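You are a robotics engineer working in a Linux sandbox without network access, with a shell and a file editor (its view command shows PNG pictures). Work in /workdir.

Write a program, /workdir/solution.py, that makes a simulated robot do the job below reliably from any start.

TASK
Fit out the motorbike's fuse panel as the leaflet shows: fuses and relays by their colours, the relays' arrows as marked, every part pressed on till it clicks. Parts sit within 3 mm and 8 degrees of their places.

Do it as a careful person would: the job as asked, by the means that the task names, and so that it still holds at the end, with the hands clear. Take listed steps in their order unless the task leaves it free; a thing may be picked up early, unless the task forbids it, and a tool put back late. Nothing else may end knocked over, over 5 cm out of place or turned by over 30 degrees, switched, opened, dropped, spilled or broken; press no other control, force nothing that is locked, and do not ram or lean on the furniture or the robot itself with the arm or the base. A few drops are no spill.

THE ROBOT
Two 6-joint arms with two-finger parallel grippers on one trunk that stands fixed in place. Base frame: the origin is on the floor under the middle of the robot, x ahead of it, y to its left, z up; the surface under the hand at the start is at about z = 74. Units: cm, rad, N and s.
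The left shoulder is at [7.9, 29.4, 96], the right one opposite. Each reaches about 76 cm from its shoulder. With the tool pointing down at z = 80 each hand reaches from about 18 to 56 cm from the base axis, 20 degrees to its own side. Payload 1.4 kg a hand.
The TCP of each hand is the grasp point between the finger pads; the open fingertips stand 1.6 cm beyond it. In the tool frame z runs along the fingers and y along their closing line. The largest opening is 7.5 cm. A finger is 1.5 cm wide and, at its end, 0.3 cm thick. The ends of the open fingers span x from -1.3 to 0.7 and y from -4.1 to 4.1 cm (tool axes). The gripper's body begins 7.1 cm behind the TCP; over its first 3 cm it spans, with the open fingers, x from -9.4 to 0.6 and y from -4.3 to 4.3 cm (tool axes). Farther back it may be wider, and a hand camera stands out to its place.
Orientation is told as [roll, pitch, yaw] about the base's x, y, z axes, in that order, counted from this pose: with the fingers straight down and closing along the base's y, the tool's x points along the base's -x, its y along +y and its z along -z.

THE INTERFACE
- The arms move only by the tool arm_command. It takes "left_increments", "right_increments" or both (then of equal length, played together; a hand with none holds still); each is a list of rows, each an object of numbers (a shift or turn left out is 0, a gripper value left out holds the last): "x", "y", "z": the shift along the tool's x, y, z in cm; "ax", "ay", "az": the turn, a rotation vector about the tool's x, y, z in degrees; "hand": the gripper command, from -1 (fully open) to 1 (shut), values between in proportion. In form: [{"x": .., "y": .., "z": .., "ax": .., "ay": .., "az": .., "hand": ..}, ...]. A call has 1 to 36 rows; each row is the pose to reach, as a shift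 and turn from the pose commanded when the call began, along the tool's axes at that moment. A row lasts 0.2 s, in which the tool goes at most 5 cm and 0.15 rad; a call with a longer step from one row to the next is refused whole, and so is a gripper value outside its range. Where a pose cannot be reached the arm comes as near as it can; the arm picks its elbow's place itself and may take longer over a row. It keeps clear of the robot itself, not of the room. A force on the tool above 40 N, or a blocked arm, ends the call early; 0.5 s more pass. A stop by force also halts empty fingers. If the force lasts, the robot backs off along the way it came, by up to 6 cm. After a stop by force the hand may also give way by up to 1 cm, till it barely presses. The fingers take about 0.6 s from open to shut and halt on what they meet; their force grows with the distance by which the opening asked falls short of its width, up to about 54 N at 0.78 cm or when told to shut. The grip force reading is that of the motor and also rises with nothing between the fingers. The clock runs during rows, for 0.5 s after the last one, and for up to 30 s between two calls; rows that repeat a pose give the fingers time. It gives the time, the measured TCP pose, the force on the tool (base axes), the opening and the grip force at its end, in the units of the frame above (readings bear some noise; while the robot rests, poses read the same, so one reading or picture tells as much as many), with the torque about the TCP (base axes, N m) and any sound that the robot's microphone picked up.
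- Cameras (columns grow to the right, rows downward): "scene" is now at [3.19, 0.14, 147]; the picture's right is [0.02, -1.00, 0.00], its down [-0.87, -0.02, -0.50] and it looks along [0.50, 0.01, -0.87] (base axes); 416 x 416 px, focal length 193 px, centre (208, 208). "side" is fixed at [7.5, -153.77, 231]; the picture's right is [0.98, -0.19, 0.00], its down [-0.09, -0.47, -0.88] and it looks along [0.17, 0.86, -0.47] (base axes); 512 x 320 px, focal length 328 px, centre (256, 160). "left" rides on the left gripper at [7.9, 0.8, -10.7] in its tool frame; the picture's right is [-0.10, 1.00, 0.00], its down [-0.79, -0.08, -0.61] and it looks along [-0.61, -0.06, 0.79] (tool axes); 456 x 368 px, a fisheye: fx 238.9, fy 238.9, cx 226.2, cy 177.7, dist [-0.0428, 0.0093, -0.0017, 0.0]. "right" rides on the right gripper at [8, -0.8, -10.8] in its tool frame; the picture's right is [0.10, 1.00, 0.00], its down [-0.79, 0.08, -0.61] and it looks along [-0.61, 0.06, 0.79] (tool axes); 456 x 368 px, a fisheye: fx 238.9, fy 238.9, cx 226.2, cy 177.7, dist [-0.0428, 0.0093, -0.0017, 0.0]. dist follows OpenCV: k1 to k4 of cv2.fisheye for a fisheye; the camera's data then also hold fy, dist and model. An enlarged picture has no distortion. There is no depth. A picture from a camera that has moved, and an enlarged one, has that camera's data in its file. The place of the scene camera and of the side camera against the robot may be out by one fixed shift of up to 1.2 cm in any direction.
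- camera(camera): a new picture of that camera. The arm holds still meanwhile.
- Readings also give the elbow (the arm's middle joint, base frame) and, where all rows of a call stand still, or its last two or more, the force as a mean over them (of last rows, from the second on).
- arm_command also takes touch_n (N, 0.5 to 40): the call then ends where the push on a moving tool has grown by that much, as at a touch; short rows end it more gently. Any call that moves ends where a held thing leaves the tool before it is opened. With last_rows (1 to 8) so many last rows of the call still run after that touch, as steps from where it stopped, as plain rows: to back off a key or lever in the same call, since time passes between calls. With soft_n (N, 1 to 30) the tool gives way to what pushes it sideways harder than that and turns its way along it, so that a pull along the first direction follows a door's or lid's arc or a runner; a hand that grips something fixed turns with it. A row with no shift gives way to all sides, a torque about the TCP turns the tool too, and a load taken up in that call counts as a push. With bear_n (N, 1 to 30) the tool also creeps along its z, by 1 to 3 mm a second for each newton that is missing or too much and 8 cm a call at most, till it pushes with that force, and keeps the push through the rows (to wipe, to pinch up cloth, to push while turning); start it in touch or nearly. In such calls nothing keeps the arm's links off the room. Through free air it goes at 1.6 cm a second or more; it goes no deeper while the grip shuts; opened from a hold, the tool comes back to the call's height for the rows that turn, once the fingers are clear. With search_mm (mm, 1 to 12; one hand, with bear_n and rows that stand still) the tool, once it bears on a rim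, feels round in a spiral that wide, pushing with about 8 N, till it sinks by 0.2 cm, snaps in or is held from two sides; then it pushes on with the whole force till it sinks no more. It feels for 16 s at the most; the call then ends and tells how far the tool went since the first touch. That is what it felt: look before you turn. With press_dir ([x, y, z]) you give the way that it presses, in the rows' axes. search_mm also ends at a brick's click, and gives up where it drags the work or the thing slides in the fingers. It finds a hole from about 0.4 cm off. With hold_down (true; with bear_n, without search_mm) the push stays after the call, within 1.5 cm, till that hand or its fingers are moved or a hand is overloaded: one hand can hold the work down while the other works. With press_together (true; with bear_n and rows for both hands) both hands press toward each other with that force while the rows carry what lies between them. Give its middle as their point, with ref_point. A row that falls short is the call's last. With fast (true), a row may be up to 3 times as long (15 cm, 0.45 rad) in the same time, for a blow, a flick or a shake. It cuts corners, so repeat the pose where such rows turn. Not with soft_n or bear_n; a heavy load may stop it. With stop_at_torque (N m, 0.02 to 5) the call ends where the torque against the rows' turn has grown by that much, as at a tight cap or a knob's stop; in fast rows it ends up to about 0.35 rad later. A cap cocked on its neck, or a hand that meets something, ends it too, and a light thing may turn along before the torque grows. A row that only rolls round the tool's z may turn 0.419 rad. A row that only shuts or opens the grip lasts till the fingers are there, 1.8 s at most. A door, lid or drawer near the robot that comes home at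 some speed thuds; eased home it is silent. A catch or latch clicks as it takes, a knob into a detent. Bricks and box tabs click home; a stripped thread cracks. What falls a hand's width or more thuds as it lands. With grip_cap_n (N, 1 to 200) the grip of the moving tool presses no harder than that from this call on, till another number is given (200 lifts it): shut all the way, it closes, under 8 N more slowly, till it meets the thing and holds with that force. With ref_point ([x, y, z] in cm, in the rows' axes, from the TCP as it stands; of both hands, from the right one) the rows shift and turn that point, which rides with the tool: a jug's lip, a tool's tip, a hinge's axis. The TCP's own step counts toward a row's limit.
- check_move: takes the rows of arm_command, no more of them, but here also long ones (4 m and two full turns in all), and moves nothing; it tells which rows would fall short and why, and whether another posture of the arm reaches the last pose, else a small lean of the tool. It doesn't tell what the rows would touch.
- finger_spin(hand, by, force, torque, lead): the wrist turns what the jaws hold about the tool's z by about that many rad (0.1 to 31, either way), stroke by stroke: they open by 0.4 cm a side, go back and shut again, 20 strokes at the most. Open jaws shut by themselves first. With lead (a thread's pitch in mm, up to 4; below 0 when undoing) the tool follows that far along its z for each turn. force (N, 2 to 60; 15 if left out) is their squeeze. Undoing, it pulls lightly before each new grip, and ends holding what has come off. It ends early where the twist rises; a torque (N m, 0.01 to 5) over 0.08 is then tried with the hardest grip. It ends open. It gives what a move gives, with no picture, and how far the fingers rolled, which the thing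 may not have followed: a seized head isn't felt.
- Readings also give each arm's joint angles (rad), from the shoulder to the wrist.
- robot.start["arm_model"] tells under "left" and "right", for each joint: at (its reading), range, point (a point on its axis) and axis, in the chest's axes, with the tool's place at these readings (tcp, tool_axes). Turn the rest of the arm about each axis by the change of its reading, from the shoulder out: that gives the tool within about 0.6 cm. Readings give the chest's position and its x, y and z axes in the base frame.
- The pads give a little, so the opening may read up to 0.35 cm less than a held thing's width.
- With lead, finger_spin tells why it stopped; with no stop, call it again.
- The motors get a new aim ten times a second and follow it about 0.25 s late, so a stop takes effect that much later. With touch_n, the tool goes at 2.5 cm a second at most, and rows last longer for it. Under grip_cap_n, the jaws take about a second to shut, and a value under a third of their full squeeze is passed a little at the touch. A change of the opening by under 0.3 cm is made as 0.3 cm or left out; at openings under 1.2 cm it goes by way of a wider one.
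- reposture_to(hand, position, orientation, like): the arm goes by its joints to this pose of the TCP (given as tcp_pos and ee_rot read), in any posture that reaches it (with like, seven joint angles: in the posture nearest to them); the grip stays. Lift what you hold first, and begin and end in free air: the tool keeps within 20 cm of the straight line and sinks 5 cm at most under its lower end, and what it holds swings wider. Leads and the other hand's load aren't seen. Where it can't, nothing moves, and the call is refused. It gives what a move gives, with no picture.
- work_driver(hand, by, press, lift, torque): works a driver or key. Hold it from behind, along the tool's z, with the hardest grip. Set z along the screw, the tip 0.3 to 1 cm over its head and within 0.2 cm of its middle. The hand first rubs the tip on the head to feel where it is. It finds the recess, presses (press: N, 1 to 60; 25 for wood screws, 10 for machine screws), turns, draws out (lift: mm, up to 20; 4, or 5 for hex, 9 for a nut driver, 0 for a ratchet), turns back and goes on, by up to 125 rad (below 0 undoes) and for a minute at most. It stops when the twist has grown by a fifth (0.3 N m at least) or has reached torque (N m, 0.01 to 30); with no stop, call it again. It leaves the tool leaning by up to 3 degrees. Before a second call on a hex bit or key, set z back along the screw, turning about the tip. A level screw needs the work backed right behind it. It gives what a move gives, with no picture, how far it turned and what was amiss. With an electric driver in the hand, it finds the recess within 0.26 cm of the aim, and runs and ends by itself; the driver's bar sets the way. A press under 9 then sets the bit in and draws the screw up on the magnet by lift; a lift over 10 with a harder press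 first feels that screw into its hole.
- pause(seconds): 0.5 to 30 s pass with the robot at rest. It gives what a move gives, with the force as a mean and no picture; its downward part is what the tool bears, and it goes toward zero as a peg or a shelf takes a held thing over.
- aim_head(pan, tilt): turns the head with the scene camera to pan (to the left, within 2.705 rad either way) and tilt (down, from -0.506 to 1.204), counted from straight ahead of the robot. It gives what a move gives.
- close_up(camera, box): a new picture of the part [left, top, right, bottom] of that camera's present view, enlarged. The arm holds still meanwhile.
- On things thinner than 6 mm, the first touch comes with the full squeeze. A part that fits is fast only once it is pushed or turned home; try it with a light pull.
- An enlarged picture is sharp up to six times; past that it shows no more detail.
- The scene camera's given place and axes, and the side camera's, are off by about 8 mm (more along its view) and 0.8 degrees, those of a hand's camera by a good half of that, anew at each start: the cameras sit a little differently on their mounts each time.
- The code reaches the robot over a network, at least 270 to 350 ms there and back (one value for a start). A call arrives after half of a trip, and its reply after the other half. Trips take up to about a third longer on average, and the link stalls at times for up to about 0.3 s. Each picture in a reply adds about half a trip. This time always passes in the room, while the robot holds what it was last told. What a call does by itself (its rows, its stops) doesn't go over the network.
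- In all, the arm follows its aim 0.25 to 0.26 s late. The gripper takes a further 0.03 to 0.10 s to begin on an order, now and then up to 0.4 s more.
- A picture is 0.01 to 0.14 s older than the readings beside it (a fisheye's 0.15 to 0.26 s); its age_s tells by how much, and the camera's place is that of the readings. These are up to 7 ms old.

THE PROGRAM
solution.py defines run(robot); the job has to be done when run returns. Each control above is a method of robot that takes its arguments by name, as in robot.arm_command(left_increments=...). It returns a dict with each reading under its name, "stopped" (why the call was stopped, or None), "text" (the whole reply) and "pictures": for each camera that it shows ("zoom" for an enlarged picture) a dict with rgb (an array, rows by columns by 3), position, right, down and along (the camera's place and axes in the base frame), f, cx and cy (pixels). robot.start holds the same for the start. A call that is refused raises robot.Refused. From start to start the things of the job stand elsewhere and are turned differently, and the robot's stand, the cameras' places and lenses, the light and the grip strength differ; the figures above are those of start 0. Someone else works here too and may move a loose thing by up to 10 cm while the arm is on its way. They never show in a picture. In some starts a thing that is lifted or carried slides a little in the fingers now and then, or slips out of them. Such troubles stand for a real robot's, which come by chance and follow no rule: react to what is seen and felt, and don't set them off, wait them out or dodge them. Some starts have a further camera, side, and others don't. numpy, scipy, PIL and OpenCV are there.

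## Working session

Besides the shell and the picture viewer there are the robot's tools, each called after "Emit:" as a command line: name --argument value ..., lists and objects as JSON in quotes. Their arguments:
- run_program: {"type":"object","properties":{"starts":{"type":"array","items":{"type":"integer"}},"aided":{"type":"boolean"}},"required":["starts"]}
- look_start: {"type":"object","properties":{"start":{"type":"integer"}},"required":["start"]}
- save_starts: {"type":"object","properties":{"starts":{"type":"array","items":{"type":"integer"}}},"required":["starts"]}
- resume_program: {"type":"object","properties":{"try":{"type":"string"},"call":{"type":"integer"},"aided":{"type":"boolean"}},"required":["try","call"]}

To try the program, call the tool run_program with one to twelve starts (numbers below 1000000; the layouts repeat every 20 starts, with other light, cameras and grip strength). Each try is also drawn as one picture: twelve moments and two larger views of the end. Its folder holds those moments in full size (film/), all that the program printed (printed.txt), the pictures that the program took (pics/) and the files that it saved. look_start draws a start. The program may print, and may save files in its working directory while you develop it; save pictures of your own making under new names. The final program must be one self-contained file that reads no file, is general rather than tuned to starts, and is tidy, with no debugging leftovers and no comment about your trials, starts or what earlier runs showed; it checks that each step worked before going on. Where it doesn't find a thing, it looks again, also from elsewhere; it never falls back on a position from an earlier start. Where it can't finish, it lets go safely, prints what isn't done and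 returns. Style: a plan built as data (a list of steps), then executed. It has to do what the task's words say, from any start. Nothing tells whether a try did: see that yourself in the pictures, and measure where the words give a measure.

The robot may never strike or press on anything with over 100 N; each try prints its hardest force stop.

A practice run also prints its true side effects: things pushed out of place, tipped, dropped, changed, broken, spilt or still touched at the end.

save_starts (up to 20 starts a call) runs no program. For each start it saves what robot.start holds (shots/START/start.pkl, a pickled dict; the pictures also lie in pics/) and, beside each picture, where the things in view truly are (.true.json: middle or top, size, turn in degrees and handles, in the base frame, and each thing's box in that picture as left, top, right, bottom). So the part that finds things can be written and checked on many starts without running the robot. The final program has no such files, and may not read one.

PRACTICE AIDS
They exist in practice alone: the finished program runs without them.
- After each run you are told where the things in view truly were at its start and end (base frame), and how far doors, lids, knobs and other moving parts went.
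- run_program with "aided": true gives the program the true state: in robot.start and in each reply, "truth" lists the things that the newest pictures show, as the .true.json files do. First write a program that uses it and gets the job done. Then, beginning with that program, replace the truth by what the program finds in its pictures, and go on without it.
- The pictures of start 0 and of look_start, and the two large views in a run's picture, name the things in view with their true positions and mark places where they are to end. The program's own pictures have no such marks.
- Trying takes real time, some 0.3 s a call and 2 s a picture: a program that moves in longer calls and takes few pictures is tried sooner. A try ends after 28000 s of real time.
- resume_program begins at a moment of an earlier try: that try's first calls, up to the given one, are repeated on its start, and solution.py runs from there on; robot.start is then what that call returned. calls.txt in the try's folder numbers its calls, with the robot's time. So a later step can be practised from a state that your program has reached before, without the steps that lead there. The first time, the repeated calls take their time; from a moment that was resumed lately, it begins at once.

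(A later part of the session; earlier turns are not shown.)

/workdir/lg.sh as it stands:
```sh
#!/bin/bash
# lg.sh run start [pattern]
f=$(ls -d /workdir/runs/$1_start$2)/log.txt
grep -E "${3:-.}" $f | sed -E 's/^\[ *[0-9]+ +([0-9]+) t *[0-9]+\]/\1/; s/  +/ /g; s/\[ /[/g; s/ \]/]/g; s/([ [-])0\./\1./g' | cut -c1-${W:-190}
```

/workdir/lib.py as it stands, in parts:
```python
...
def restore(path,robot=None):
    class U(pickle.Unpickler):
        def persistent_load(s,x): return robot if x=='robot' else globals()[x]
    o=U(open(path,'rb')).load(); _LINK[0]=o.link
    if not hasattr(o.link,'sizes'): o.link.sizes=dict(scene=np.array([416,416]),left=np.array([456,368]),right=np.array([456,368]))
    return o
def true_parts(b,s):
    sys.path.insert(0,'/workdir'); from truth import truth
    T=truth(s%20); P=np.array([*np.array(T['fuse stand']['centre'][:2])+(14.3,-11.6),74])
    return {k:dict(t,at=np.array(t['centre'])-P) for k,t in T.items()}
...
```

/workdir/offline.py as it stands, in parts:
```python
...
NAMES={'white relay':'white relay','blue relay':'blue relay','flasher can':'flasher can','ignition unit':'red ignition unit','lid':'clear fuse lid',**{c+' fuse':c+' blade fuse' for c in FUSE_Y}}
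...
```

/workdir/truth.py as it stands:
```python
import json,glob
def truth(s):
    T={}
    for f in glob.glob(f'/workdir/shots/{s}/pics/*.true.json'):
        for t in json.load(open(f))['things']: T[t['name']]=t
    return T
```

Emit:
run_program --starts '[0,1,2,3,4,5,6,7,8,9]'

```text
start 0: the program ran to its end; ended at 309 s after 136 calls; force stops 0; side effects: none; picture: runs/019_start0/film.png
truly, at the start (base frame, cm): yellow blade fuse middle [31.0, 10.9, 74.3], turned 90.0 degrees; red blade fuse middle [30.7, 29.9, 74.3], turned -55.0 degrees; blue blade fuse middle [39.7, -4.4, 74.3], turned -1.0 degrees; green blade fuse middle [28.9, 3.0, 74.3], turned -67.0 degrees; white relay middle [46.9, 26.0, 75.4], turned -44.0 degrees; blue relay middle [41.2, 25.5, 75.4], turned 138.0 degrees; flasher can middle [61.2, 11.9, 75.5], turned -102.0 degrees; red ignition unit middle [31.6, -8.6, 75.2], turned -152.0 degrees; clear fuse lid middle [34.6, -19.5, 75.2], turned 49.0 degrees; orange blade fuse middle [36.5, 12.0, 76.3], turned -90.0 degrees; fuse stand middle [36.5, 12.0, 75.0], turned -90.0 degrees; relay stand middle [48.9, 19.6, 75.2], turned -108.0 degrees; float chamber lid middle [58.7, 36.2, 77.2], turned -90.0 degrees; flasher stand middle [51.0, -17.5, 75.2], turned -90.0 degrees; brass float middle [65.2, 31.5, 77.8], turned -90.0 degrees; carburettor parts board middle [65.5, 36.5, 77.0], turned -90.0 degrees
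truly, at the end (base frame, cm): yellow blade fuse middle [31.0, 10.9, 74.3], turned 90.0 degrees; red blade fuse middle [30.7, 29.9, 74.3], turned -55.0 degrees; blue blade fuse middle [39.7, -4.4, 74.3], turned -1.0 degrees; green blade fuse middle [28.9, 3.0, 74.3], turned -67.0 degrees; white relay middle [46.9, 26.0, 75.4], turned -44.0 degrees; blue relay middle [41.2, 25.5, 75.4], turned 138.0 degrees; flasher can middle [61.2, 11.9, 75.5], turned -102.0 degrees; red ignition unit middle [31.6, -8.6, 75.2], turned -152.0 degrees; clear fuse lid middle [34.6, -19.5, 75.2], turned 49.0 degrees

start 1: the program ran to its end; ended at 296 s after 136 calls; force stops 0; side effects: none; picture: runs/019_start1/film.png
truly, at the start (base frame, cm): yellow blade fuse middle [27.3, 40.6, 74.3], turned -26.0 degrees; red blade fuse middle [21.4, 28.6, 74.3], turned -8.0 degrees; blue blade fuse middle [32.6, 24.4, 74.6], turned 172.0 degrees; green blade fuse middle [28.3, 7.1, 74.3], turned 90.0 degrees; white relay middle [49.5, 34.0, 75.4], turned -70.0 degrees; blue relay middle [42.0, 38.5, 75.4], turned 25.0 degrees; flasher can middle [51.8, -3.3, 75.5], turned -108.0 degrees; red ignition unit middle [24.4, -4.6, 75.2], turned 99.0 degrees; clear fuse lid middle [22.6, 8.9, 75.2], turned -73.0 degrees; orange blade fuse middle [26.5, 27.0, 76.3], turned -90.0 degrees; flasher stand middle [36.1, -4.3, 75.2], turned -88.0 degrees; fuse stand middle [26.5, 27.0, 75.0], turned -90.0 degrees; relay stand middle [40.9, 33.7, 75.2], turned -88.0 degrees; float chamber lid middle [48.7, 51.2, 77.2], turned -90.0 degrees; brass float middle [55.2, 46.5, 77.8], turned -90.0 degrees; carburettor parts board middle [55.5, 51.5, 77.0], turned -90.0 degrees
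truly, at the end (base frame, cm): yellow blade fuse middle [27.3, 40.6, 74.3], turned -26.0 degrees; red blade fuse middle [21.4, 28.6, 74.3], turned -8.0 degrees; blue blade fuse middle [32.6, 24.4, 74.6], turned 172.0 degrees; green blade fuse middle [28.3, 7.1, 74.3], turned 90.0 degrees; white relay middle [49.5, 34.0, 75.4], turned -70.0 degrees; blue relay middle [42.0, 38.5, 75.4], turned 25.0 degrees; flasher can middle [51.8, -3.3, 75.5], turned -108.0 degrees; red ignition unit middle [24.4, -4.6, 75.2], turned 99.0 degrees; clear fuse lid middle [22.6, 8.9, 75.2], turned -73.0 degrees; float chamber lid middle [48.7, 51.2, 77.2], turned -90.0 degrees; black carburettor top middle [54.0, 56.5, 77.2], turned -90.0 degrees; relay stand middle [40.9, 33.7, 75.2], turned -88.0 degrees; orange blade fuse middle [26.5, 27.0, 76.3], turned -90.0 degrees; fuse stand middle [26.5, 27.0, 75.0], turned -90.0 degrees; brass float middle [55.2, 46.5, 77.8], turned -90.0 degrees; carburettor parts board middle [55.5, 51.5, 77.0], turned -90.0 degrees

start 2: the program ran to its end; ended at 294 s after 134 calls; force stops 0; side effects: none; picture: runs/019_start2/film.png
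truly, at the start (base frame, cm): yellow blade fuse middle [31.3, 36.8, 74.3], turned 144.0 degrees; red blade fuse middle [38.0, 26.9, 74.3], turned 3.0 degrees; blue blade fuse middle [31.9, 8.0, 74.3], turned 77.0 degrees; green blade fuse middle [35.3, 15.0, 74.3], turned -146.0 degrees; white relay middle [58.0, 31.3, 75.4], turned 131.0 degrees; blue relay middle [41.1, 35.3, 75.4], turned 33.0 degrees; flasher can middle [54.4, 3.9, 77.0], turned 94.0 degrees; red ignition unit middle [24.4, 16.2, 75.2], turned -103.0 degrees; clear fuse lid middle [30.9, -8.7, 75.2], turned -6.0 degrees; orange blade fuse middle [31.5, 22.0, 76.3], turned -90.0 degrees; fuse stand middle [31.5, 22.0, 75.0], turned -90.0 degrees; flasher stand middle [46.0, -7.5, 75.2], turned -90.0 degrees; relay stand middle [49.3, 26.9, 75.2], turned -90.0 degrees; float chamber lid middle [53.7, 46.2, 77.2], turned -90.0 degrees; brass float middle [60.2, 41.5, 77.8], turned -90.0 degrees; carburettor parts board middle [60.5, 46.5, 77.0], turned -90.0 degrees
truly, at the end (base frame, cm): yellow blade fuse middle [31.3, 36.8, 74.3], turned 144.0 degrees; red blade fuse middle [38.0, 26.9, 74.3], turned 3.0 degrees; blue blade fuse middle [31.9, 8.0, 74.3], turned 77.0 degrees; green blade fuse middle [35.3, 15.0, 74.3], turned -146.0 degrees; white relay middle [58.0, 31.3, 75.4], turned 131.0 degrees; blue relay middle [41.1, 35.3, 75.4], turned 33.0 degrees; flasher can middle [54.4, 3.9, 77.0], turned 94.0 degrees; red ignition unit middle [24.4, 16.2, 75.2], turned -103.0 degrees; clear fuse lid middle [30.9, -8.7, 75.2], turned -6.0 degrees; float chamber lid middle [53.7, 46.2, 77.2], turned -90.0 degrees; black carburettor top middle [59.0, 51.5, 77.2], turned -90.0 degrees;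 orange blade fuse middle [31.5, 22.0, 76.3], turned -90.0 degrees; fuse stand middle [31.5, 22.0, 75.0], turned -90.0 degrees; brass float middle [60.2, 41.5, 77.8], turned -90.0 degrees; carburettor parts board middle [60.5, 46.5, 77.0], turned -90.0 degrees

start 3: the program ran to its end; ended at 312 s after 135 calls; force stops 0; side effects: none; picture: runs/019_start3/film.png
truly, at the start (base frame, cm): yellow blade fuse middle [37.3, 39.3, 74.3], turned 106.0 degrees; red blade fuse middle [28.7, 38.5, 74.3], turned -104.0 degrees; blue blade fuse middle [26.5, 27.6, 74.3], turned 59.0 degrees; green blade fuse middle [36.6, 14.2, 74.3], turned 159.0 degrees; white relay middle [56.4, 27.1, 75.4], turned 43.0 degrees; blue relay middle [42.9, 35.9, 75.4], turned 164.0 degrees; flasher can middle [23.6, 5.4, 75.5], turned 75.0 degrees; red ignition unit middle [32.4, 4.7, 75.2], turned -111.0 degrees; clear fuse lid middle [31.3, -7.4, 75.2], turned 55.0 degrees; orange blade fuse middle [31.5, 22.0, 76.3], turned -90.0 degrees; fuse stand middle [31.5, 22.0, 75.0], turned -90.0 degrees; relay stand middle [42.7, 31.0, 75.2], turned -101.0 degrees; flasher stand middle [46.0, -7.5, 75.2], turned -90.0 degrees; float chamber lid middle [53.7, 46.2, 77.2], turned -90.0 degrees; brass float middle [60.2, 41.5, 77.8], turned -90.0 degrees; black carburettor top middle [59.0, 51.5, 77.2], turned -90.0 degrees
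truly, at the end (base frame, cm): yellow blade fuse middle [37.3, 39.3, 74.3], turned 106.0 degrees; red blade fuse middle [28.7, 38.5, 74.3], turned -104.0 degrees; blue blade fuse middle [26.5, 27.6, 74.3], turned 59.0 degrees; green blade fuse middle [36.6, 14.2, 74.3], turned 159.0 degrees; white relay middle [56.4, 27.1, 75.4], turned 43.0 degrees; blue relay middle [42.9, 35.9, 75.4], turned 164.0 degrees; flasher can middle [23.6, 5.4, 75.5], turned 75.0 degrees; red ignition unit middle [32.4, 4.7, 75.2], turned -111.0 degrees; clear fuse lid middle [31.3, -7.4, 75.2], turned 55.0 degrees; float chamber lid middle [53.7, 46.2, 77.2], turned -90.0 degrees; relay stand middle [42.7, 31.0, 75.2], turned -101.0 degrees; black carburettor top middle [59.0, 51.5, 77.2], turned -90.0 degrees; orange blade fuse middle [31.5, 22.0, 76.3], turned -90.0 degrees; fuse stand middle [31.5, 22.0, 75.0], turned -90.0 degrees

start 4: the program ran to its end; ended at 320 s after 135 calls; force stops 0; side effects: none; picture: runs/019_start4/film.png
truly, at the start (base frame, cm): yellow blade fuse middle [42.0, 42.7, 74.3], turned -90.0 degrees; red blade fuse middle [25.8, 28.0, 74.3], turned -79.0 degrees; blue blade fuse middle [42.1, 38.7, 74.3], turned -68.0 degrees; green blade fuse middle [38.2, 21.3, 75.1], turned 128.0 degrees; white relay middle [55.0, 38.2, 75.4], turned -136.0 degrees; blue relay middle [47.5, 39.9, 75.4], turned -165.0 degrees; flasher can middle [28.7, 1.9, 75.5], turned -60.0 degrees; red ignition unit middle [36.8, 13.9, 75.3], turned -92.0 degrees; clear fuse lid middle [27.5, 11.2, 75.2], turned 102.0 degrees; orange blade fuse middle [31.5, 27.0, 76.3], turned -90.0 degrees; fuse stand middle [31.5, 27.0, 75.0], turned -90.0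 degrees; flasher stand middle [46.0, -2.5, 75.2], turned -90.0 degrees; relay stand middle [46.6, 32.7, 75.2], turned -88.0 degrees; float chamber lid middle [53.7, 51.2, 77.2], turned -90.0 degrees; brass float middle [60.2, 46.5, 77.8], turned -90.0 degrees
truly, at the end (base frame, cm): yellow blade fuse middle [42.0, 42.7, 74.3], turned -90.0 degrees; red blade fuse middle [25.8, 28.0, 74.3], turned -79.0 degrees; blue blade fuse middle [42.1, 38.7, 74.3], turned -68.0 degrees; green blade fuse middle [38.2, 21.3, 75.1], turned 128.0 degrees; white relay middle [55.0, 38.2, 75.4], turned -136.0 degrees; blue relay middle [47.5, 39.9, 75.4], turned -165.0 degrees; flasher can middle [28.7, 1.9, 75.5], turned -60.0 degrees; red ignition unit middle [36.8, 13.9, 75.3], turned -92.0 degrees; clear fuse lid middle [27.5, 11.2, 75.2], turned 102.0 degrees; float chamber lid middle [53.7, 51.2, 77.2], turned -90.0 degrees; orange blade fuse middle [31.5, 27.0, 76.3], turned -90.0 degrees; fuse stand middle [31.5, 27.0, 75.0], turned -90.0 degrees; relay stand middle [46.6, 32.7, 75.2], turned -88.0 degrees; black carburettor top middle [59.0, 56.5, 77.2], turned -90.0 degrees; brass float middle [60.2, 46.5, 77.8], turned -90.0 degrees; carburettor parts board middle [60.5, 51.5, 77.0], turned -90.0 degrees

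start 5: the program ran to its end; ended at 340 s after 139 calls; force stops 0; side effects: none; picture: runs/019_start5/film.png
truly, at the start (base frame, cm): yellow blade fuse middle [33.1, 23.9, 74.3], turned 80.0 degrees; red blade fuse middle [39.4, 29.7, 74.3], turned -170.0 degrees; blue blade fuse middle [31.2, 7.5, 74.3], turned -59.0 degrees; green blade fuse middle [30.0, 14.8, 74.3], turned 175.0 degrees; white relay middle [57.6, 12.2, 76.2], turned 90.0 degrees; blue relay middle [42.5, 21.6, 75.4], turned 36.0 degrees; flasher can middle [58.7, -15.2, 75.5], turned 3.0 degrees; red ignition unit middle [39.8, -11.1, 75.2], turned -117.0 degrees; clear fuse lid middle [35.3, -3.1, 75.2], turned -15.0 degrees; orange blade fuse middle [36.5, 12.0, 76.3], turned -90.0 degrees; fuse stand middle [36.5, 12.0, 75.0], turned -90.0 degrees; flasher stand middle [50.6, -19.4, 75.2], turned -85.0 degrees; relay stand middle [51.1, 17.3, 75.2], turned -89.0 degrees; float chamber lid middle [58.7, 36.2, 77.2], turned -90.0 degrees
truly, at the end (base frame, cm): yellow blade fuse middle [33.1, 23.9, 74.3], turned 80.0 degrees; red blade fuse middle [39.4, 29.7, 74.3], turned -170.0 degrees; blue blade fuse middle [31.2, 7.5, 74.3], turned -59.0 degrees; green blade fuse middle [30.0, 14.8, 74.3], turned 175.0 degrees; white relay middle [57.6, 12.2, 76.2], turned 90.0 degrees; blue relay middle [42.5, 21.6, 75.4], turned 36.0 degrees; flasher can middle [58.7, -15.2, 75.5], turned 3.0 degrees; red ignition unit middle [39.8, -11.1, 75.2], turned -117.0 degrees; clear fuse lid middle [35.3, -3.1, 75.2], turned -15.0 degrees

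start 6: the program ran to its end; ended at 354 s after 145 calls; force stops 0; side effects: none; picture: runs/019_start6/film.png
truly, at the start (base frame, cm): yellow blade fuse middle [35.9, 16.5, 74.3], turned -73.0 degrees; red blade fuse middle [35.4, 5.6, 74.3], turned 104.0 degrees; blue blade fuse middle [46.0, 6.8, 74.3], turned -35.0 degrees; green blade fuse middle [47.2, 0.0, 74.9], turned 146.0 degrees; white relay middle [56.2, 18.6, 75.4], turned -177.0 degrees; blue relay middle [52.7, 8.7, 75.8], turned 93.0 degrees; flasher can middle [42.4, -3.9, 75.5], turned 123.0 degrees; red ignition unit middle [65.9, -20.9, 75.2], turned 14.0 degrees; clear fuse lid middle [41.6, -23.2, 75.2], turned -32.0 degrees; orange blade fuse middle [41.5, 7.0, 76.3], turned -90.0 degrees; fuse stand middle [41.5, 7.0, 75.0], turned -90.0 degrees; flasher stand middle [56.2, -24.7, 75.2], turned -87.0 degrees; relay stand middle [56.4, 14.1, 75.2], turned -89.0 degrees
truly, at the end (base frame, cm): yellow blade fuse middle [35.9, 16.5, 74.3], turned -73.0 degrees; red blade fuse middle [35.4, 5.6, 74.3], turned 104.0 degrees; blue blade fuse middle [46.0, 6.8, 74.3], turned -35.0 degrees; green blade fuse middle [47.2, 0.0, 74.9], turned 146.0 degrees; white relay middle [56.2, 18.6, 75.4], turned -177.0 degrees; blue relay middle [52.7, 8.7, 75.8], turned 93.0 degrees; flasher can middle [42.4, -3.9, 75.5], turned 123.0 degrees; red ignition unit middle [65.9, -20.9, 75.2], turned 14.0 degrees; clear fuse lid middle [41.6, -23.2, 75.2], turned -32.0 degrees
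blue relay the blue relay is not where it was seen

start 7: the program ran to its end; ended at 328 s after 137 calls; force stops 0; side effects: none; picture: runs/019_start7/film.png
truly, at the start (base frame, cm): yellow blade fuse middle [32.2, 32.2, 74.3], turned -69.0 degrees; red blade fuse middle [25.9, 25.6, 74.3], turned -148.0 degrees; blue blade fuse middle [26.4, 21.0, 74.3], turned 15.0 degrees; green blade fuse middle [27.7, 3.5, 74.3], turned 45.0 degrees; white relay middle [53.3, 24.7, 75.4], turned 61.0 degrees; blue relay middle [42.2, 32.3, 75.4], turned 5.0 degrees; flasher can middle [29.5, -14.4, 75.5], turned 109.0 degrees; red ignition unit middle [39.7, -8.1, 76.5], turned -179.0 degrees; clear fuse lid middle [30.0, -5.3, 75.2], turned -37.0 degrees; orange blade fuse middle [31.5, 17.0, 76.3], turned -90.0 degrees; fuse stand middle [31.5, 17.0, 75.0], turned -90.0 degrees; relay stand middle [44.3, 22.4, 75.2], turned -92.0 degrees; flasher stand middle [46.0, -12.6, 75.2], turned -89.0 degrees; float chamber lid middle [53.7, 41.2, 77.2], turned -90.0 degrees; brass float middle [60.2, 36.5, 77.8], turned -90.0 degrees; carburettor parts board middle [60.5, 41.5, 77.0], turned -90.0 degrees
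truly, at the end (base frame, cm): yellow blade fuse middle [32.2, 32.2, 74.3], turned -69.0 degrees; red blade fuse middle [25.9, 25.6, 74.3], turned -148.0 degrees; blue blade fuse middle [26.4, 21.0, 74.3], turned 15.0 degrees; green blade fuse middle [27.7, 3.5, 74.3], turned 45.0 degrees; white relay middle [53.3, 24.7, 75.4], turned 61.0 degrees; blue relay middle [42.2, 32.3, 75.4], turned 5.0 degrees; flasher can middle [29.5, -14.4, 75.5], turned 109.0 degrees; red ignition unit middle [39.7, -8.1, 76.5], turned -179.0 degrees; clear fuse lid middle [30.0, -5.3, 75.2], turned -37.0 degrees; float chamber lid middle [53.7, 41.2, 77.2], turned -90.0 degrees; black carburettor top middle [59.0, 46.5, 77.2], turned -90.0 degrees

start 8: the program ran to its end; ended at 333 s after 138 calls; force stops 0; side effects: none; picture: runs/019_start8/film.png
truly, at the start (base frame, cm): yellow blade fuse middle [45.5, 37.4, 74.3], turned -159.0 degrees; red blade fuse middle [39.3, 33.7, 74.3], turned -149.0 degrees; blue blade fuse middle [46.5, 16.4, 74.3], turned -108.0 degrees; green blade fuse middle [36.2, 16.1, 74.3], turned 51.0 degrees; white relay middle [51.8, 34.5, 75.4], turned 57.0 degrees; blue relay middle [51.2, 22.9, 76.1], turned 90.0 degrees; flasher can middle [67.4, -9.7, 75.5], turned 91.0 degrees; red ignition unit middle [35.7, 6.6, 75.2], turned 44.0 degrees; clear fuse lid middle [38.7, -5.8, 75.2], turned -133.0 degrees; orange blade fuse middle [41.5, 22.0, 76.3], turned -90.0 degrees; fuse stand middle [41.5, 22.0, 75.0], turned -90.0 degrees; relay stand middle [57.9, 27.7, 75.2], turned -88.0 degrees; flasher stand middle [56.0, -7.5, 75.2], turned -90.0 degrees; float chamber lid middle [63.7, 46.2, 77.2], turned -90.0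 degrees
truly, at the end (base frame, cm): yellow blade fuse middle [45.5, 37.4, 74.3], turned -159.0 degrees; red blade fuse middle [39.3, 33.7, 74.3], turned -149.0 degrees; blue blade fuse middle [46.5, 16.4, 74.3], turned -108.0 degrees; green blade fuse middle [36.2, 16.1, 74.3], turned 51.0 degrees; white relay middle [51.8, 34.5, 75.4], turned 57.0 degrees; blue relay middle [51.2, 22.9, 76.1], turned 90.0 degrees; flasher can middle [67.4, -9.7, 75.5], turned 91.0 degrees; red ignition unit middle [35.7, 6.6, 75.2], turned 44.0 degrees; clear fuse lid middle [38.7, -5.8, 75.2], turned -133.0 degrees; orange blade fuse middle [41.5, 22.0, 76.3], turned -90.0 degrees

start 9: the program ran to its end; ended at 302 s after 135 calls; force stops 0; side effects: none; picture: runs/019_start9/film.png
truly, at the start (base frame, cm): yellow blade fuse middle [40.2, 37.9, 74.3], turned -70.0 degrees; red blade fuse middle [41.2, 27.9, 74.3], turned 86.0 degrees; blue blade fuse middle [32.0, 23.9, 74.3], turned 10.0 degrees; green blade fuse middle [40.5, 18.6, 74.3], turned 18.0 degrees; white relay middle [57.3, 32.0, 75.4], turned 30.0 degrees; blue relay middle [50.0, 37.1, 75.4], turned 122.0 degrees; flasher can middle [30.3, -4.9, 75.5], turned -77.0 degrees; red ignition unit middle [44.1, -2.3, 76.7], turned -170.0 degrees; clear fuse lid middle [36.6, 8.2, 75.2], turned -161.0 degrees; orange blade fuse middle [36.5, 22.0, 76.3], turned -90.0 degrees; fuse stand middle [36.5, 22.0, 75.0], turned -90.0 degrees; flasher stand middle [51.0, -7.6, 75.2], turned -89.0 degrees; relay stand middle [51.9, 26.9, 75.2], turned -91.0 degrees; float chamber lid middle [58.7, 46.2, 77.2], turned -90.0 degrees; brass float middle [65.2, 41.5, 77.8], turned -90.0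 degrees; black carburettor top middle [64.0, 51.5, 77.2], turned -90.0 degrees
truly, at the end (base frame, cm): yellow blade fuse middle [40.2, 37.9, 74.3], turned -70.0 degrees; red blade fuse middle [41.2, 27.9, 74.3], turned 86.0 degrees; blue blade fuse middle [32.0, 23.9, 74.3], turned 10.0 degrees; green blade fuse middle [40.5, 18.6, 74.3], turned 18.0 degrees; white relay middle [57.3, 32.0, 75.4], turned 30.0 degrees; blue relay middle [50.0, 37.1, 75.4], turned 122.0 degrees; flasher can middle [30.3, -4.9, 75.5], turned -77.0 degrees; red ignition unit middle [44.1, -2.3, 76.7], turned -170.0 degrees; clear fuse lid middle [36.6, 8.2, 75.2], turned -161.0 degrees; float chamber lid middle [58.7, 46.2, 77.2], turned -90.0 degrees; orange blade fuse middle [36.5, 22.0, 76.3], turned -90.0 degrees
```

Emit:
run_program --starts '[10,11,12,13,14,15,16,17,18,19]'

```text
start 10: the program ran to its end; ended at 323 s after 139 calls; force stops 0; side effects: none; picture: runs/020_start10/film.png
truly, at the start (base frame, cm): yellow blade fuse middle [40.6, 29.2, 74.3], turned 162.0 degrees; blue blade fuse middle [30.9, 20.0, 74.3], turned 109.0 degrees; green blade fuse middle [30.9, -2.9, 74.3], turned 168.0 degrees; white relay middle [61.3, 15.1, 75.4], turned 149.0 degrees; blue relay middle [41.8, 16.9, 75.4], turned -77.0 degrees; flasher can middle [59.3, -7.2, 77.1], turned -92.0 degrees; red ignition unit middle [49.2, -23.3, 75.2], turned -179.0 degrees; clear fuse lid middle [36.5, -16.0, 75.2], turned -18.0 degrees; orange blade fuse middle [36.5, 12.0, 76.3], turned -90.0 degrees; fuse stand middle [36.5, 12.0, 75.0], turned -90.0 degrees; relay stand middle [51.0, 18.5, 75.2], turned -90.0 degrees; flasher stand middle [51.0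, -17.5, 75.2], turned -90.0 degrees; float chamber lid middle [58.7, 36.2, 77.2], turned -90.0 degrees; brass float middle [65.2, 31.5, 77.8], turned -90.0 degrees
truly, at the end (base frame, cm): yellow blade fuse middle [40.6, 29.2, 74.3], turned 162.0 degrees; blue blade fuse middle [30.9, 20.0, 74.3], turned 109.0 degrees; green blade fuse middle [30.9, -2.9, 74.3], turned 168.0 degrees; white relay middle [61.3, 15.1, 75.4], turned 149.0 degrees; blue relay middle [41.8, 16.9, 75.4], turned -77.0 degrees; flasher can middle [59.3, -7.2, 77.1], turned -92.0 degrees; red ignition unit middle [49.2, -23.3, 75.2], turned -179.0 degrees; clear fuse lid middle [36.5, -16.0, 75.2], turned -18.0 degrees

start 11: the program ran to its end; ended at 351 s after 145 calls; force stops 0; side effects: none; picture: runs/020_start11/film.png
truly, at the start (base frame, cm): yellow blade fuse middle [41.1, 28.3, 74.3], turned -26.0 degrees; red blade fuse middle [42.4, 16.3, 74.7], turned 180.0 degrees; blue blade fuse middle [41.6, -4.6, 74.3], turned -160.0 degrees; green blade fuse middle [40.2, 2.8, 74.3], turned -49.0 degrees; white relay middle [61.4, 29.4, 75.4], turned -18.0 degrees; blue relay middle [46.5, 31.2, 75.4], turned 150.0 degrees; flasher can middle [64.5, 2.7, 75.5], turned 5.0 degrees; red ignition unit middle [40.9, -14.0, 75.2], turned -72.0 degrees; clear fuse lid middle [32.6, -3.5, 75.2], turned 92.0 degrees; orange blade fuse middle [36.5, 17.0, 76.3], turned -90.0 degrees; fuse stand middle [36.5, 17.0, 75.0], turned -90.0 degrees; relay stand middle [51.0, 23.5, 75.2], turned -90.0 degrees; flasher stand middle [51.1, -12.2, 75.2], turned -98.0 degrees; float chamber lid middle [58.7, 41.2, 77.2], turned -90.0 degrees; brass float middle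 [65.2, 36.5, 77.8], turned -90.0 degrees; carburettor parts board middle [65.5, 41.5, 77.0], turned -90.0 degrees
truly, at the end (base frame, cm): yellow blade fuse middle [41.1, 28.3, 74.3], turned -26.0 degrees; red blade fuse middle [42.4, 16.3, 74.7], turned 180.0 degrees; blue blade fuse middle [37.3, -1.0, 74.3], turned 103.0 degrees; green blade fuse middle [40.2, 2.8, 74.3], turned -49.0 degrees; white relay middle [61.4, 29.4, 75.4], turned -18.0 degrees; blue relay middle [46.5, 31.2, 75.4], turned 150.0 degrees; flasher can middle [64.5, 2.7, 75.5], turned 5.0 degrees; red ignition unit middle [40.9, -14.0, 75.2], turned -72.0 degrees; clear fuse lid middle [32.6, -3.5, 75.2], turned 92.0 degrees; float chamber lid middle [58.7, 41.2, 77.2], turned -90.0 degrees
blue fuse the blue fuse is not where it was seen

start 12: the program ran to its end; ended at 311 s after 136 calls; force stops 0; side effects: none; picture: runs/020_start12/film.png
truly, at the start (base frame, cm): yellow blade fuse middle [41.9, 29.1, 74.3], turned 33.0 degrees; red blade fuse middle [43.7, 34.1, 74.3], turned -146.0 degrees; blue blade fuse middle [30.3, 16.1, 74.3], turned -67.0 degrees; green blade fuse middle [32.0, 2.1, 74.3], turned 99.0 degrees; white relay middle [52.6, 22.5, 77.4], turned -94.0 degrees; blue relay middle [49.2, 30.4, 75.4], turned -95.0 degrees; flasher can middle [67.1, 4.2, 75.5], turned -156.0 degrees; red ignition unit middle [44.4, -18.3, 75.2], turned -2.0 degrees; clear fuse lid middle [34.1, -13.8, 75.2], turned -177.0 degrees; orange blade fuse middle [36.5, 17.0, 76.3], turned -90.0 degrees; fuse stand middle [36.5, 17.0, 75.0], turned -90.0 degrees; flasher stand middle [51.0, -12.5, 75.2], turned -90.0 degrees; relay stand middle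 [48.8, 22.8, 75.2], turned -94.0 degrees; float chamber lid middle [58.7, 41.2, 77.2], turned -90.0 degrees; brass float middle [65.2, 36.5, 77.8], turned -90.0 degrees
truly, at the end (base frame, cm): yellow blade fuse middle [41.9, 29.1, 74.3], turned 33.0 degrees; red blade fuse middle [43.7, 34.1, 74.3], turned -146.0 degrees; blue blade fuse middle [30.3, 16.1, 74.3], turned -67.0 degrees; green blade fuse middle [32.0, 2.1, 74.3], turned 99.0 degrees; white relay middle [52.6, 22.5, 77.4], turned -94.0 degrees; blue relay middle [49.2, 30.4, 75.4], turned -95.0 degrees; flasher can middle [67.1, 4.2, 75.5], turned -156.0 degrees; red ignition unit middle [44.4, -18.3, 75.2], turned -2.0 degrees; clear fuse lid middle [34.1, -13.8, 75.2], turned -177.0 degrees; float chamber lid middle [58.7, 41.2, 77.2], turned -90.0 degrees

start 13: the program ran to its end; ended at 318 s after 138 calls; force stops 0; side effects: none; picture: runs/020_start13/film.png
truly, at the start (base frame, cm): yellow blade fuse middle [39.6, 42.5, 74.3], turned 172.0 degrees; red blade fuse middle [39.0, 37.2, 74.3], turned 48.0 degrees; blue blade fuse middle [41.7, 21.4, 74.3], turned 144.0 degrees; green blade fuse middle [38.3, 10.3, 74.3], turned -171.0 degrees; white relay middle [48.8, 38.0, 75.4], turned 165.0 degrees; blue relay middle [48.3, 30.0, 77.4], turned 86.0 degrees; flasher can middle [57.3, -5.1, 75.5], turned -56.0 degrees; red ignition unit middle [46.1, -2.8, 76.4], turned -147.0 degrees; clear fuse lid middle [35.8, -4.3, 75.2], turned -78.0 degrees; flasher stand middle [48.7, -9.5, 75.2], turned -94.0 degrees; orange blade fuse middle [36.5, 22.0, 76.3], turned -90.0 degrees; fuse stand middle [36.5, 22.0, 75.0], turned -90.0 degrees
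truly, at the end (base frame, cm): yellow blade fuse middle [39.6, 42.5, 74.3], turned 172.0 degrees; blue blade fuse middle [41.7, 21.4, 74.3], turned 144.0 degrees; green blade fuse middle [38.3, 10.3, 74.3], turned -171.0 degrees; white relay middle [48.8, 38.0, 75.4], turned 165.0 degrees; blue relay middle [48.3, 30.0, 77.4], turned 86.0 degrees; flasher can middle [57.3, -5.1, 75.5], turned -56.0 degrees; red ignition unit middle [46.1, -2.8, 76.4], turned -147.0 degrees; clear fuse lid middle [35.8, -4.3, 75.2], turned -78.0 degrees; float chamber lid middle [58.7, 46.2, 77.2], turned -90.0 degrees; orange blade fuse middle [36.5, 22.0, 76.3], turned -90.0 degrees; fuse stand middle [36.5, 22.0, 75.0], turned -90.0 degrees

start 14: the program ran to its end; ended at 341 s after 151 calls; force stops 0; side effects: none; picture: runs/020_start14/film.png
truly, at the start (base frame, cm): yellow blade fuse middle [36.4, 29.1, 74.3], turned -118.0 degrees; red blade fuse middle [41.7, 19.6, 74.3], turned -166.0 degrees; blue blade fuse middle [30.9, 20.4, 74.3], turned -155.0 degrees; green blade fuse middle [30.9, -0.3, 74.3], turned 123.0 degrees; white relay middle [62.0, 27.2, 75.4], turned 159.0 degrees; blue relay middle [46.5, 31.4, 75.4], turned 21.0 degrees; flasher can middle [32.6, 5.0, 75.5], turned -7.0 degrees; red ignition unit middle [47.4, -8.6, 76.7], turned 102.0 degrees; clear fuse lid middle [36.8, -7.5, 75.2], turned -93.0 degrees; orange blade fuse middle [36.5, 17.0, 76.3], turned -90.0 degrees; fuse stand middle [36.5, 17.0, 75.0], turned -90.0 degrees; relay stand middle [49.9, 25.9, 75.2], turned -97.0 degrees; float chamber lid middle [58.7, 41.2, 77.2], turned -90.0 degrees; flasher stand middle [54.0, -13.9, 75.2], turned -88.0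 degrees; brass float middle [65.2, 36.5, 77.8], turned -90.0 degrees; black carburettor top middle [64.0, 46.5, 77.2], turned -90.0 degrees
truly, at the end (base frame, cm): yellow blade fuse middle [36.4, 29.1, 74.3], turned -118.0 degrees; red blade fuse middle [41.7, 19.6, 74.3], turned -166.0 degrees; blue blade fuse middle [30.9, 20.4, 74.3], turned -155.0 degrees; green blade fuse middle [30.9, -0.3, 74.3], turned 123.0 degrees; white relay middle [62.0, 27.2, 75.4], turned 159.0 degrees; blue relay middle [46.5, 31.4, 75.4], turned 21.0 degrees; flasher can middle [39.1, 3.8, 75.5], turned 74.0 degrees; red ignition unit middle [47.4, -8.6, 76.7], turned 102.0 degrees; clear fuse lid middle [36.8, -7.5, 75.2], turned -93.0 degrees; float chamber lid middle [58.7, 41.2, 77.2], turned -90.0 degrees
flasher can the flasher can is not where it was seen
ignition unit the ignition unit is not where it was seen

start 15: the program ran to its end; ended at 311 s after 139 calls; force stops 0; side effects: none; picture: runs/020_start15/film.png
truly, at the start (base frame, cm): yellow blade fuse middle [38.2, 26.8, 74.3], turned -166.0 degrees; red blade fuse middle [41.9, 13.9, 74.3], turned -173.0 degrees; blue blade fuse middle [24.8, 14.5, 74.3], turned -77.0 degrees; green blade fuse middle [23.9, 0.0, 74.3], turned -107.0 degrees; white relay middle [59.6, 11.6, 76.0], turned -14.0 degrees; blue relay middle [50.7, 23.3, 75.4], turned -25.0 degrees; flasher can middle [49.2, -14.2, 75.5], turned 79.0 degrees; red ignition unit middle [34.2, -8.4, 75.2], turned 128.0 degrees; clear fuse lid middle [26.3, -8.8, 75.2], turned -79.0 degrees; orange blade fuse middle [31.5, 12.0, 76.3], turned -90.0 degrees; fuse stand middle [31.5, 12.0, 75.0], turned -90.0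 degrees; relay stand middle [52.3, 17.6, 75.2], turned -110.0 degrees; flasher stand middle [41.9, -17.1, 75.2], turned -105.0 degrees; float chamber lid middle [53.7, 36.2, 77.2], turned -90.0 degrees; brass float middle [60.2, 31.5, 77.8], turned -90.0 degrees; black carburettor top middle [59.0, 41.5, 77.2], turned -90.0 degrees
truly, at the end (base frame, cm): yellow blade fuse middle [38.2, 26.8, 74.3], turned -166.0 degrees; red blade fuse middle [41.9, 13.9, 74.3], turned -173.0 degrees; blue blade fuse middle [24.8, 14.5, 74.3], turned -77.0 degrees; green blade fuse middle [23.9, 0.0, 74.3], turned -107.0 degrees; white relay middle [59.6, 11.6, 76.0], turned -14.0 degrees; blue relay middle [50.7, 23.3, 75.4], turned -25.0 degrees; flasher can middle [49.2, -14.2, 75.5], turned 79.0 degrees; red ignition unit middle [34.2, -8.4, 75.2], turned 128.0 degrees; clear fuse lid middle [26.3, -8.8, 75.2], turned -79.0 degrees; float chamber lid middle [53.7, 36.2, 77.2], turned -90.0 degrees; black carburettor top middle [59.0, 41.5, 77.2], turned -90.0 degrees

start 16: the program ran to its end; ended at 301 s after 138 calls; force stops 0; side effects: none; picture: runs/020_start16/film.png
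truly, at the start (base frame, cm): yellow blade fuse middle [46.5, 19.2, 74.3], turned 75.0 degrees; red blade fuse middle [47.6, 32.1, 74.3], turned -97.0 degrees; blue blade fuse middle [47.1, 11.0, 74.3], turned 5.0 degrees; green blade fuse middle [36.5, 12.9, 74.3], turned 124.0 degrees; white relay middle [59.5, 28.7, 75.4], turned -12.0 degrees; blue relay middle [53.9, 29.9, 75.4], turned -141.0 degrees; flasher can middle [60.1, -18.1, 76.3], turned -164.0 degrees; red ignition unit middle [43.7, -16.5, 75.2], turned -165.0 degrees; clear fuse lid middle [39.1, 1.5, 75.2], turned -54.0 degrees; orange blade fuse middle [41.5, 17.0, 76.3], turned -90.0 degrees; fuse stand middle [41.5, 17.0, 75.0], turned -90.0 degrees; relay stand middle [56.0, 23.5, 75.2], turned -90.0 degrees; flasher stand middle [56.3, -13.4, 75.2], turned -88.0 degrees; float chamber lid middle [63.7, 41.2, 77.2], turned -90.0 degrees
truly, at the end (base frame, cm): yellow blade fuse middle [46.5, 19.2, 74.3], turned 75.0 degrees; red blade fuse middle [47.6, 32.1, 74.3], turned -97.0 degrees; blue blade fuse middle [47.1, 11.0, 74.3], turned 5.0 degrees; green blade fuse middle [36.5, 12.9, 74.3], turned 124.0 degrees; white relay middle [59.5, 28.7, 75.4], turned -12.0 degrees; blue relay middle [53.9, 29.9, 75.4], turned -141.0 degrees; flasher can middle [60.1, -18.1, 76.3], turned -164.0 degrees; red ignition unit middle [43.7, -16.5, 75.2], turned -165.0 degrees; clear fuse lid middle [39.1, 1.5, 75.2], turned -54.0 degrees

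start 17: the program ran to its end; ended at 303 s after 136 calls; force stops 0; side effects: none; picture: runs/020_start17/film.png
truly, at the start (base frame, cm): yellow blade fuse middle [40.1, 29.4, 74.3], turned -121.0 degrees; red blade fuse middle [43.0, 35.4, 74.3], turned -97.0 degrees; blue blade fuse middle [41.9, 17.9, 74.3], turned -89.0 degrees; green blade fuse middle [38.5, 6.0, 74.3], turned -112.0 degrees; white relay middle [55.4, 18.6, 75.8], turned 90.0 degrees; blue relay middle [50.2, 32.5, 75.4], turned -24.0 degrees; flasher can middle [39.2, -0.2, 75.5], turned 124.0 degrees; red ignition unit middle [32.3, -1.5, 75.2], turned -91.0 degrees; clear fuse lid middle [36.9, -12.6, 75.2], turned -41.0 degrees; orange blade fuse middle [36.5, 17.0, 76.3], turned -90.0 degrees; fuse stand middle [36.5, 17.0, 75.0], turned -90.0 degrees; flasher stand middle [51.0, -12.5, 75.2], turned -90.0 degrees; float chamber lid middle [58.7, 41.2, 77.2], turned -90.0 degrees
truly, at the end (base frame, cm): yellow blade fuse middle [40.1, 29.4, 74.3], turned -121.0 degrees; blue blade fuse middle [41.9, 17.9, 74.3], turned -89.0 degrees; green blade fuse middle [38.5, 6.0, 74.3], turned -112.0 degrees; white relay middle [55.4, 18.6, 75.8], turned 90.0 degrees; blue relay middle [50.2, 32.5, 75.4], turned -24.0 degrees; flasher can middle [39.2, -0.2, 75.5], turned 124.0 degrees; red ignition unit middle [32.3, -1.5, 75.2], turned -91.0 degrees; clear fuse lid middle [36.9, -12.6, 75.2], turned -41.0 degrees; float chamber lid middle [58.7, 41.2, 77.2], turned -90.0 degrees

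start 18: the program ran to its end; ended at 312 s after 138 calls; force stops 0; side effects: none; picture: runs/020_start18/film.png
truly, at the start (base frame, cm): yellow blade fuse middle [30.5, 27.4, 74.3], turned -5.0 degrees; red blade fuse middle [30.4, 18.7, 74.3], turned 87.0 degrees; blue blade fuse middle [33.4, 13.0, 75.1], turned 178.0 degrees; green blade fuse middle [29.4, 6.5, 74.3], turned -97.0 degrees; white relay middle [52.3, 24.6, 75.4], turned -114.0 degrees; blue relay middle [45.5, 18.1, 76.0], turned 90.0 degrees; flasher can middle [30.6, 0.7, 75.5], turned 153.0 degrees; red ignition unit middle [23.0, -1.5, 75.2], turned -57.0 degrees; clear fuse lid middle [24.4, -13.5, 75.2], turned 176.0 degrees; orange blade fuse middle [26.5, 17.0, 76.3], turned -90.0 degrees; fuse stand middle [26.5, 17.0, 75.0], turned -90.0 degrees; relay stand middle [41.0, 23.5, 75.2], turned -90.0 degrees; flasher stand middle [41.0, -12.5, 75.2], turned -90.0 degrees; float chamber lid middle [48.7, 41.2, 77.2], turned -90.0 degrees; brass float middle [55.2, 36.5, 77.8], turned -90.0 degrees; black carburettor top middle [54.0, 46.5, 77.2], turned -90.0 degrees
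truly, at the end (base frame, cm): yellow blade fuse middle [30.5, 27.4, 74.3], turned -5.0 degrees; red blade fuse middle [30.4, 18.7, 74.3], turned 87.0 degrees; blue blade fuse middle [33.4, 13.0, 75.1], turned 178.0 degrees; green blade fuse middle [29.4, 6.5, 74.3], turned -97.0 degrees; white relay middle [52.3, 24.6, 75.4], turned -114.0 degrees; blue relay middle [45.5, 18.1, 76.0], turned 90.0 degrees; flasher can middle [30.6, 0.7, 75.5], turned 153.0 degrees; red ignition unit middle [23.0, -1.5, 75.2], turned -57.0 degrees; clear fuse lid middle [24.4, -13.5, 75.2], turned 176.0 degrees; float chamber lid middle [48.7, 41.2, 77.2], turned -90.0 degrees; black carburettor top middle [54.0, 46.5, 77.2], turned -90.0 degrees; carburettor parts board middle [55.5, 41.5, 77.0], turned -90.0 degrees; brass float middle [55.2, 36.5, 77.8], turned -90.0 degrees; throttle slide middle [61.7, 47.3, 77.5], turned -115.0 degrees; relay stand middle [41.0, 23.5, 75.2], turned -90.0 degrees

start 19: the program ran to its end; ended at 319 s after 143 calls; force stops 0; side effects: none; picture: runs/020_start19/film.png
truly, at the start (base frame, cm): yellow blade fuse middle [42.1, 21.0, 74.3], turned 7.0 degrees; red blade fuse middle [36.6, 21.6, 74.3], turned 9.0 degrees; blue blade fuse middle [41.5, 3.6, 76.3], turned -90.0 degrees; green blade fuse middle [32.5, 7.6, 74.3], turned 135.0 degrees; white relay middle [60.6, 17.7, 75.4], turned -8.0 degrees; blue relay middle [49.1, 22.3, 75.4], turned 51.0 degrees; flasher can middle [62.6, -28.6, 75.5], turned 141.0 degrees; red ignition unit middle [44.5, -25.2, 75.2], turned 48.0 degrees; clear fuse lid middle [40.1, -14.4, 75.2], turned -17.0 degrees; orange blade fuse middle [41.5, 7.0, 76.3], turned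 -90.0 degrees; fuse stand middle [41.5, 7.0, 75.0], turned -90.0 degrees; relay stand middle [54.2, 14.1, 75.2], turned -100.0 degrees; flasher stand middle [56.0, -22.5, 75.2], turned -90.0 degrees; float chamber lid middle [63.7, 31.2, 77.2], turned -90.0 degrees
truly, at the end (base frame, cm): yellow blade fuse middle [37.7, 16.6, 74.3], turned 1.0 degrees; red blade fuse middle [36.6, 21.6, 74.3], turned 9.0 degrees; blue blade fuse middle [41.5, 3.6, 76.3], turned -90.0 degrees; green blade fuse middle [32.5, 7.6, 74.3], turned 135.0 degrees; white relay middle [60.6, 17.7, 75.4], turned -8.0 degrees; blue relay middle [49.1, 22.3, 75.4], turned 51.0 degrees; flasher can middle [62.6, -28.6, 75.5], turned 141.0 degrees; red ignition unit middle [44.5, -25.2, 75.2], turned 48.0 degrees; clear fuse lid middle [40.1, -14.4, 75.2], turned -17.0 degrees
yellow fuse the yellow fuse is not where it was seen
```

```bash
cd /workdir; cat > t_seen.py <<'EOF'
from lib import *
import lib,sys,glob
from offline import NAMES
from truth import truth
def seen(s,run=None):
    return restore(sorted(glob.glob('/workdir/runs/0[12][90]_start%d/ck_*_seen.pkl'%s))[-1])
if __name__=='__main__':
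  for s in range(20):
    b=seen(s); t=true_parts(b,s); row=[]
    for k,n in NAMES.items():
        p=b.parts[k]
        row.append('  none ' if not p.belief else '   ?   ' if n not in t else '%4.2f%s'%(norm(p.middle-t[n]['at']),' a?' if not p.arrow_known else '   '))
    print('%2d'%s,' '.join(row),'leaf',b.fixtures['leaflet'][1][:2,3].round(1))
EOF
python3 t_seen.py
```

```text
 0 0.56 a? 0.87    0.25    0.39    0.26    0.44    0.30    0.52    0.22    leaf [14.9 -1. ]
 1 0.46    1.29 a? 0.93    0.95    0.53    0.35    0.44    0.33    0.33    leaf [18.8  2. ]
 2 0.37    0.50 a? 0.24    0.51    0.51    0.32    0.37    0.25    0.23    leaf [18.7  3. ]
 3 0.70    0.64    0.62    0.77    0.52    0.50    0.29    0.56    0.51    leaf [18.3  0. ]
 4 0.35 a? 0.56    0.67    0.33    0.30    1.05    0.42    0.33    0.34    leaf [14.6  4. ]
 5 27.44 a? 0.81 a? 28.59    0.54    0.43    0.69    0.64    0.74    0.71    leaf [18.1 -0.5]
 6 0.38 a? 0.66    1.06    0.27    0.44    0.61    1.50    0.31    0.57    leaf [17.7  1.5]
 7 0.54    0.56    0.79    1.31    0.55    0.47    0.56    0.54    0.47    leaf [17.9  1.5]
 8 0.77    0.62 a? 0.85    0.43    0.41    0.63    0.37    0.61    0.62    leaf [16.  -0.5]
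 9 0.81 a? 1.10    0.65    0.97    0.33    0.60    0.69    0.42    0.43    leaf [13.1  1. ]
10 0.43 a? 0.60 a? 0.30    0.38    0.30    0.93    0.39       ?    0.43    leaf [18.3  2.5]
11 0.59 a? 0.65    0.40    0.68    0.75    0.48    0.70    0.74    5.99    leaf [15.4 -1.5]
12 0.66    0.56    0.29    0.46    0.63    1.28    0.55    0.51    0.42    leaf [17.9 -2.5]
13 0.83    0.75    0.75    1.51    1.49    0.96    0.51    1.03    0.77    leaf [15.  2.]
14 0.30    0.43 a? 6.13    0.70    0.46    0.31    0.56    0.28    0.30    leaf [18.6  2. ]
15 0.61 a? 0.76 a? 0.27    0.52    0.50    0.60    0.47    0.65    0.46    leaf [19.2 -0.5]
16 0.33 a? 0.38 a? 0.46    0.77    0.25    0.37    0.40    0.18    0.32    leaf [15.7  4. ]
17 0.48    0.67 a? 0.62    0.61    0.42    0.74    0.37    0.58    0.47    leaf [12.6 -1.5]
18 0.54    1.46 a? 1.49    0.51    0.41    0.67    0.45    0.97    0.38    leaf [17.   3.5]
19 0.47 a? 0.50    0.72    0.35    0.24    6.35    0.46    0.62    0.48    leaf [16. -2.]
```

```bash
cd /workdir; ./lg.sh 019 5 "spot|identify|leaning|look|SEEN|TROUBLE" | head -40; ls runs/019_start5/*.jpg | tr '\n' ' ' | sed 's/runs.019_start5.//g'; cat mont.py
```

```text
9 spot ignition unit .91 [-11.3 -11.59 1.25]
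9 spot blue relay .62 [-8.56 20.98 1.3]
9 spot yellow fuse .67 [-17.96 23.26 .27]
9 spot green fuse .71 [-21.09 14.22 .28]
9 spot red fuse .71 [-11.77 29.11 .25]
9 spot blue fuse .71 [-19.82 7.05 .27]
9 spot lid .89 [-15.91 -3.56 1.56]
9 spot white relay .5 None
9 spot flasher can .67 [5.75 11.81 1.54]
9 spot white relay .33 [8.8 -16.3 1.45]
72 identify blue relay .75 [.81 .58 -.03]
73 identify red fuse .56 [.98 .17 -.03]
76 look blue relay .72 1636 .94 [-8.88 21.06 .86] [-.06 .02 .01 1.03 -.08 .09]
76 SEEN blue relay [-8.88 21.06 .86] [.81 .58 -.03] [.58 -.81 -.] [.76 .67 .6 .65]
80 identify white relay .35 [1. .05 .03]
80 leaning .31 [.25 -.05 .97]
84 look white relay .31 1843 .71 [7.39 -15.61 .99] [-.01 .17 .21 -.31 -2.46 -2.26]
84 SEEN white relay [7.39 -15.61 .99] [1. .06 .08] [.08 .03 -1.] [. . . .]
88 identify flasher can .48 [.37 .9 .22]
88 leaning .57 [-.37 -.89 .27]
92 look flasher can .38 690 1.0 [6.28 12.94 1.02] [.07 .76 -.16 .16 1.79 -1.55]
92 SEEN flasher can [6.28 12.94 1.02] [-.34 -.9 .27] [.93 -.37 -.05] None
96 identify ignition unit .91 [-.89 .46 -.02]
97 identify lid .7 [.03 . 1.]
100 look ignition unit .81 1982 .97 [-11.58 -11.58 1.06] [-.16 -.02 .18 .2 -.18 -.41]
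100 SEEN ignition unit [-11.58 -11.58 1.06] [-.89 .46 -.02] [.02 -.01 -1.] None
104 identify yellow fuse .88 [-.17 -.99 -.03]
108 look yellow fuse .88 753 1.0 [-18.31 23.57 -.02] [-.03 -.04 -.21 .85 .34 -1.08]
108 SEEN yellow fuse [-18.31 23.57 -.02] [-.18 -.98 -.] [-.98 .18 .02] None
111 identify green fuse .77 [.99 -.1 -.06]
112 identify blue fuse .64 [-.53 .85 .01]
115 look green fuse .71 898 1.0 [-21.26 14.37 -.01] [.02 -.04 .13 1.38 -.86 2.96]
115 SEEN green fuse [-21.26 14.37 -.01] [.99 -.1 -.03] [-.1 -1. .] None
118 identify red fuse .87 [.99 .16 .04]
121 look red fuse .78 880 1.0 [-12.07 29.32 -.01] [-.01 -.03 -.13 -2.39 -.25 -.18]
121 SEEN red fuse [-12.07 29.32 -.01] [.99 .17 -.] [.17 -.99 .] None
124 identify blue fuse .86 [-.52 .85 .05]
125 identify green fuse .54 [1. -.09 -.02]
128 look blue fuse .52 872 .73 [-20.07 7.18 -.16] [-.06 .17 -.01 -5.92 -.48 .27]
128 SEEN blue fuse [-20.07 7.18 -.16] [-.53 .85 -.1] [.85 .53 -.01] None
d001_panel.jpg d002_survey.jpg d003_fingers.jpg d004_fingers.jpg d005_sight.jpg d006_sight.jpg d007_sight.jpg d008_sight.jpg d009_sight.jpg d010_sight.jpg d011_sight.jpg d012_sight.jpg d013_fingers.jpg d014_fingers.jpg d015_sight.jpg d016_sight.jpg d017_sight.jpg d018_sight.jpg d019_sight.jpg d020_sight.jpg d021_sight.jpg d022_sight.jpg d023_examine.jpg d024_neighbours.jpg d025_look.jpg d026_examine.jpg d027_neighbours.jpg d028_look.jpg d029_examine.jpg d030_neighbours.jpg d031_look.jpg d032_examine.jpg d033_neighbours.jpg d034_look.jpg d035_examine.jpg d036_neighbours.jpg d037_look.jpg d038_examine.jpg d039_neighbours.jpg d040_look.jpg d041_examine.jpg d042_look.jpg d043_examine.jpg d044_neighbours.jpg d045_look.jpg d046_examine.jpg d047_neighbours.jpg d048_look.jpg import sys,cv2,numpy as np
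def mont(files,out,cols=2,scale=2):
    ims=[cv2.imread(f) if isinstance(f,str) else f for f in files]
    ims=[cv2.resize(i,None,fx=scale,fy=scale,interpolation=cv2.INTER_CUBIC) for i in ims]
    h=max(i.shape[0] for i in ims); w=max(i.shape[1] for i in ims)
    rows=(len(ims)+cols-1)//cols
    M=np.zeros((rows*h,cols*w,3),np.uint8)
    for k,i in enumerate(ims):
        r,c=divmod(k,cols); M[r*h:r*h+i.shape[0],c*w:c*w+i.shape[1]]=i
        if isinstance(files[k],str): cv2.putText(M,'/'.join(files[k].split('/')[-3::2])[-28:],(c*w+2,r*h+12),0,0.45,(0,255,255),1)
    cv2.imwrite(out,M)
if __name__=='__main__':
    mont(sys.argv[4:],sys.argv[1],int(sys.argv[2]),float(sys.argv[3]))
```

```bash
cd /workdir && d=runs/019_start5; python3 mont.py /tmp/m.png 3 1 $d/d026*.jpg $d/d027*.jpg $d/d028*.jpg $d/d029*.jpg $d/d030*.jpg $d/d031*.jpg; python3 -c "
import cv2; a=cv2.imread('$d/d002_survey.jpg'); print(a.shape); m=cv2.imread('/tmp/m.png'); print(m.shape)"
```

```text
(416, 704, 3)
(912, 1368, 3)
```

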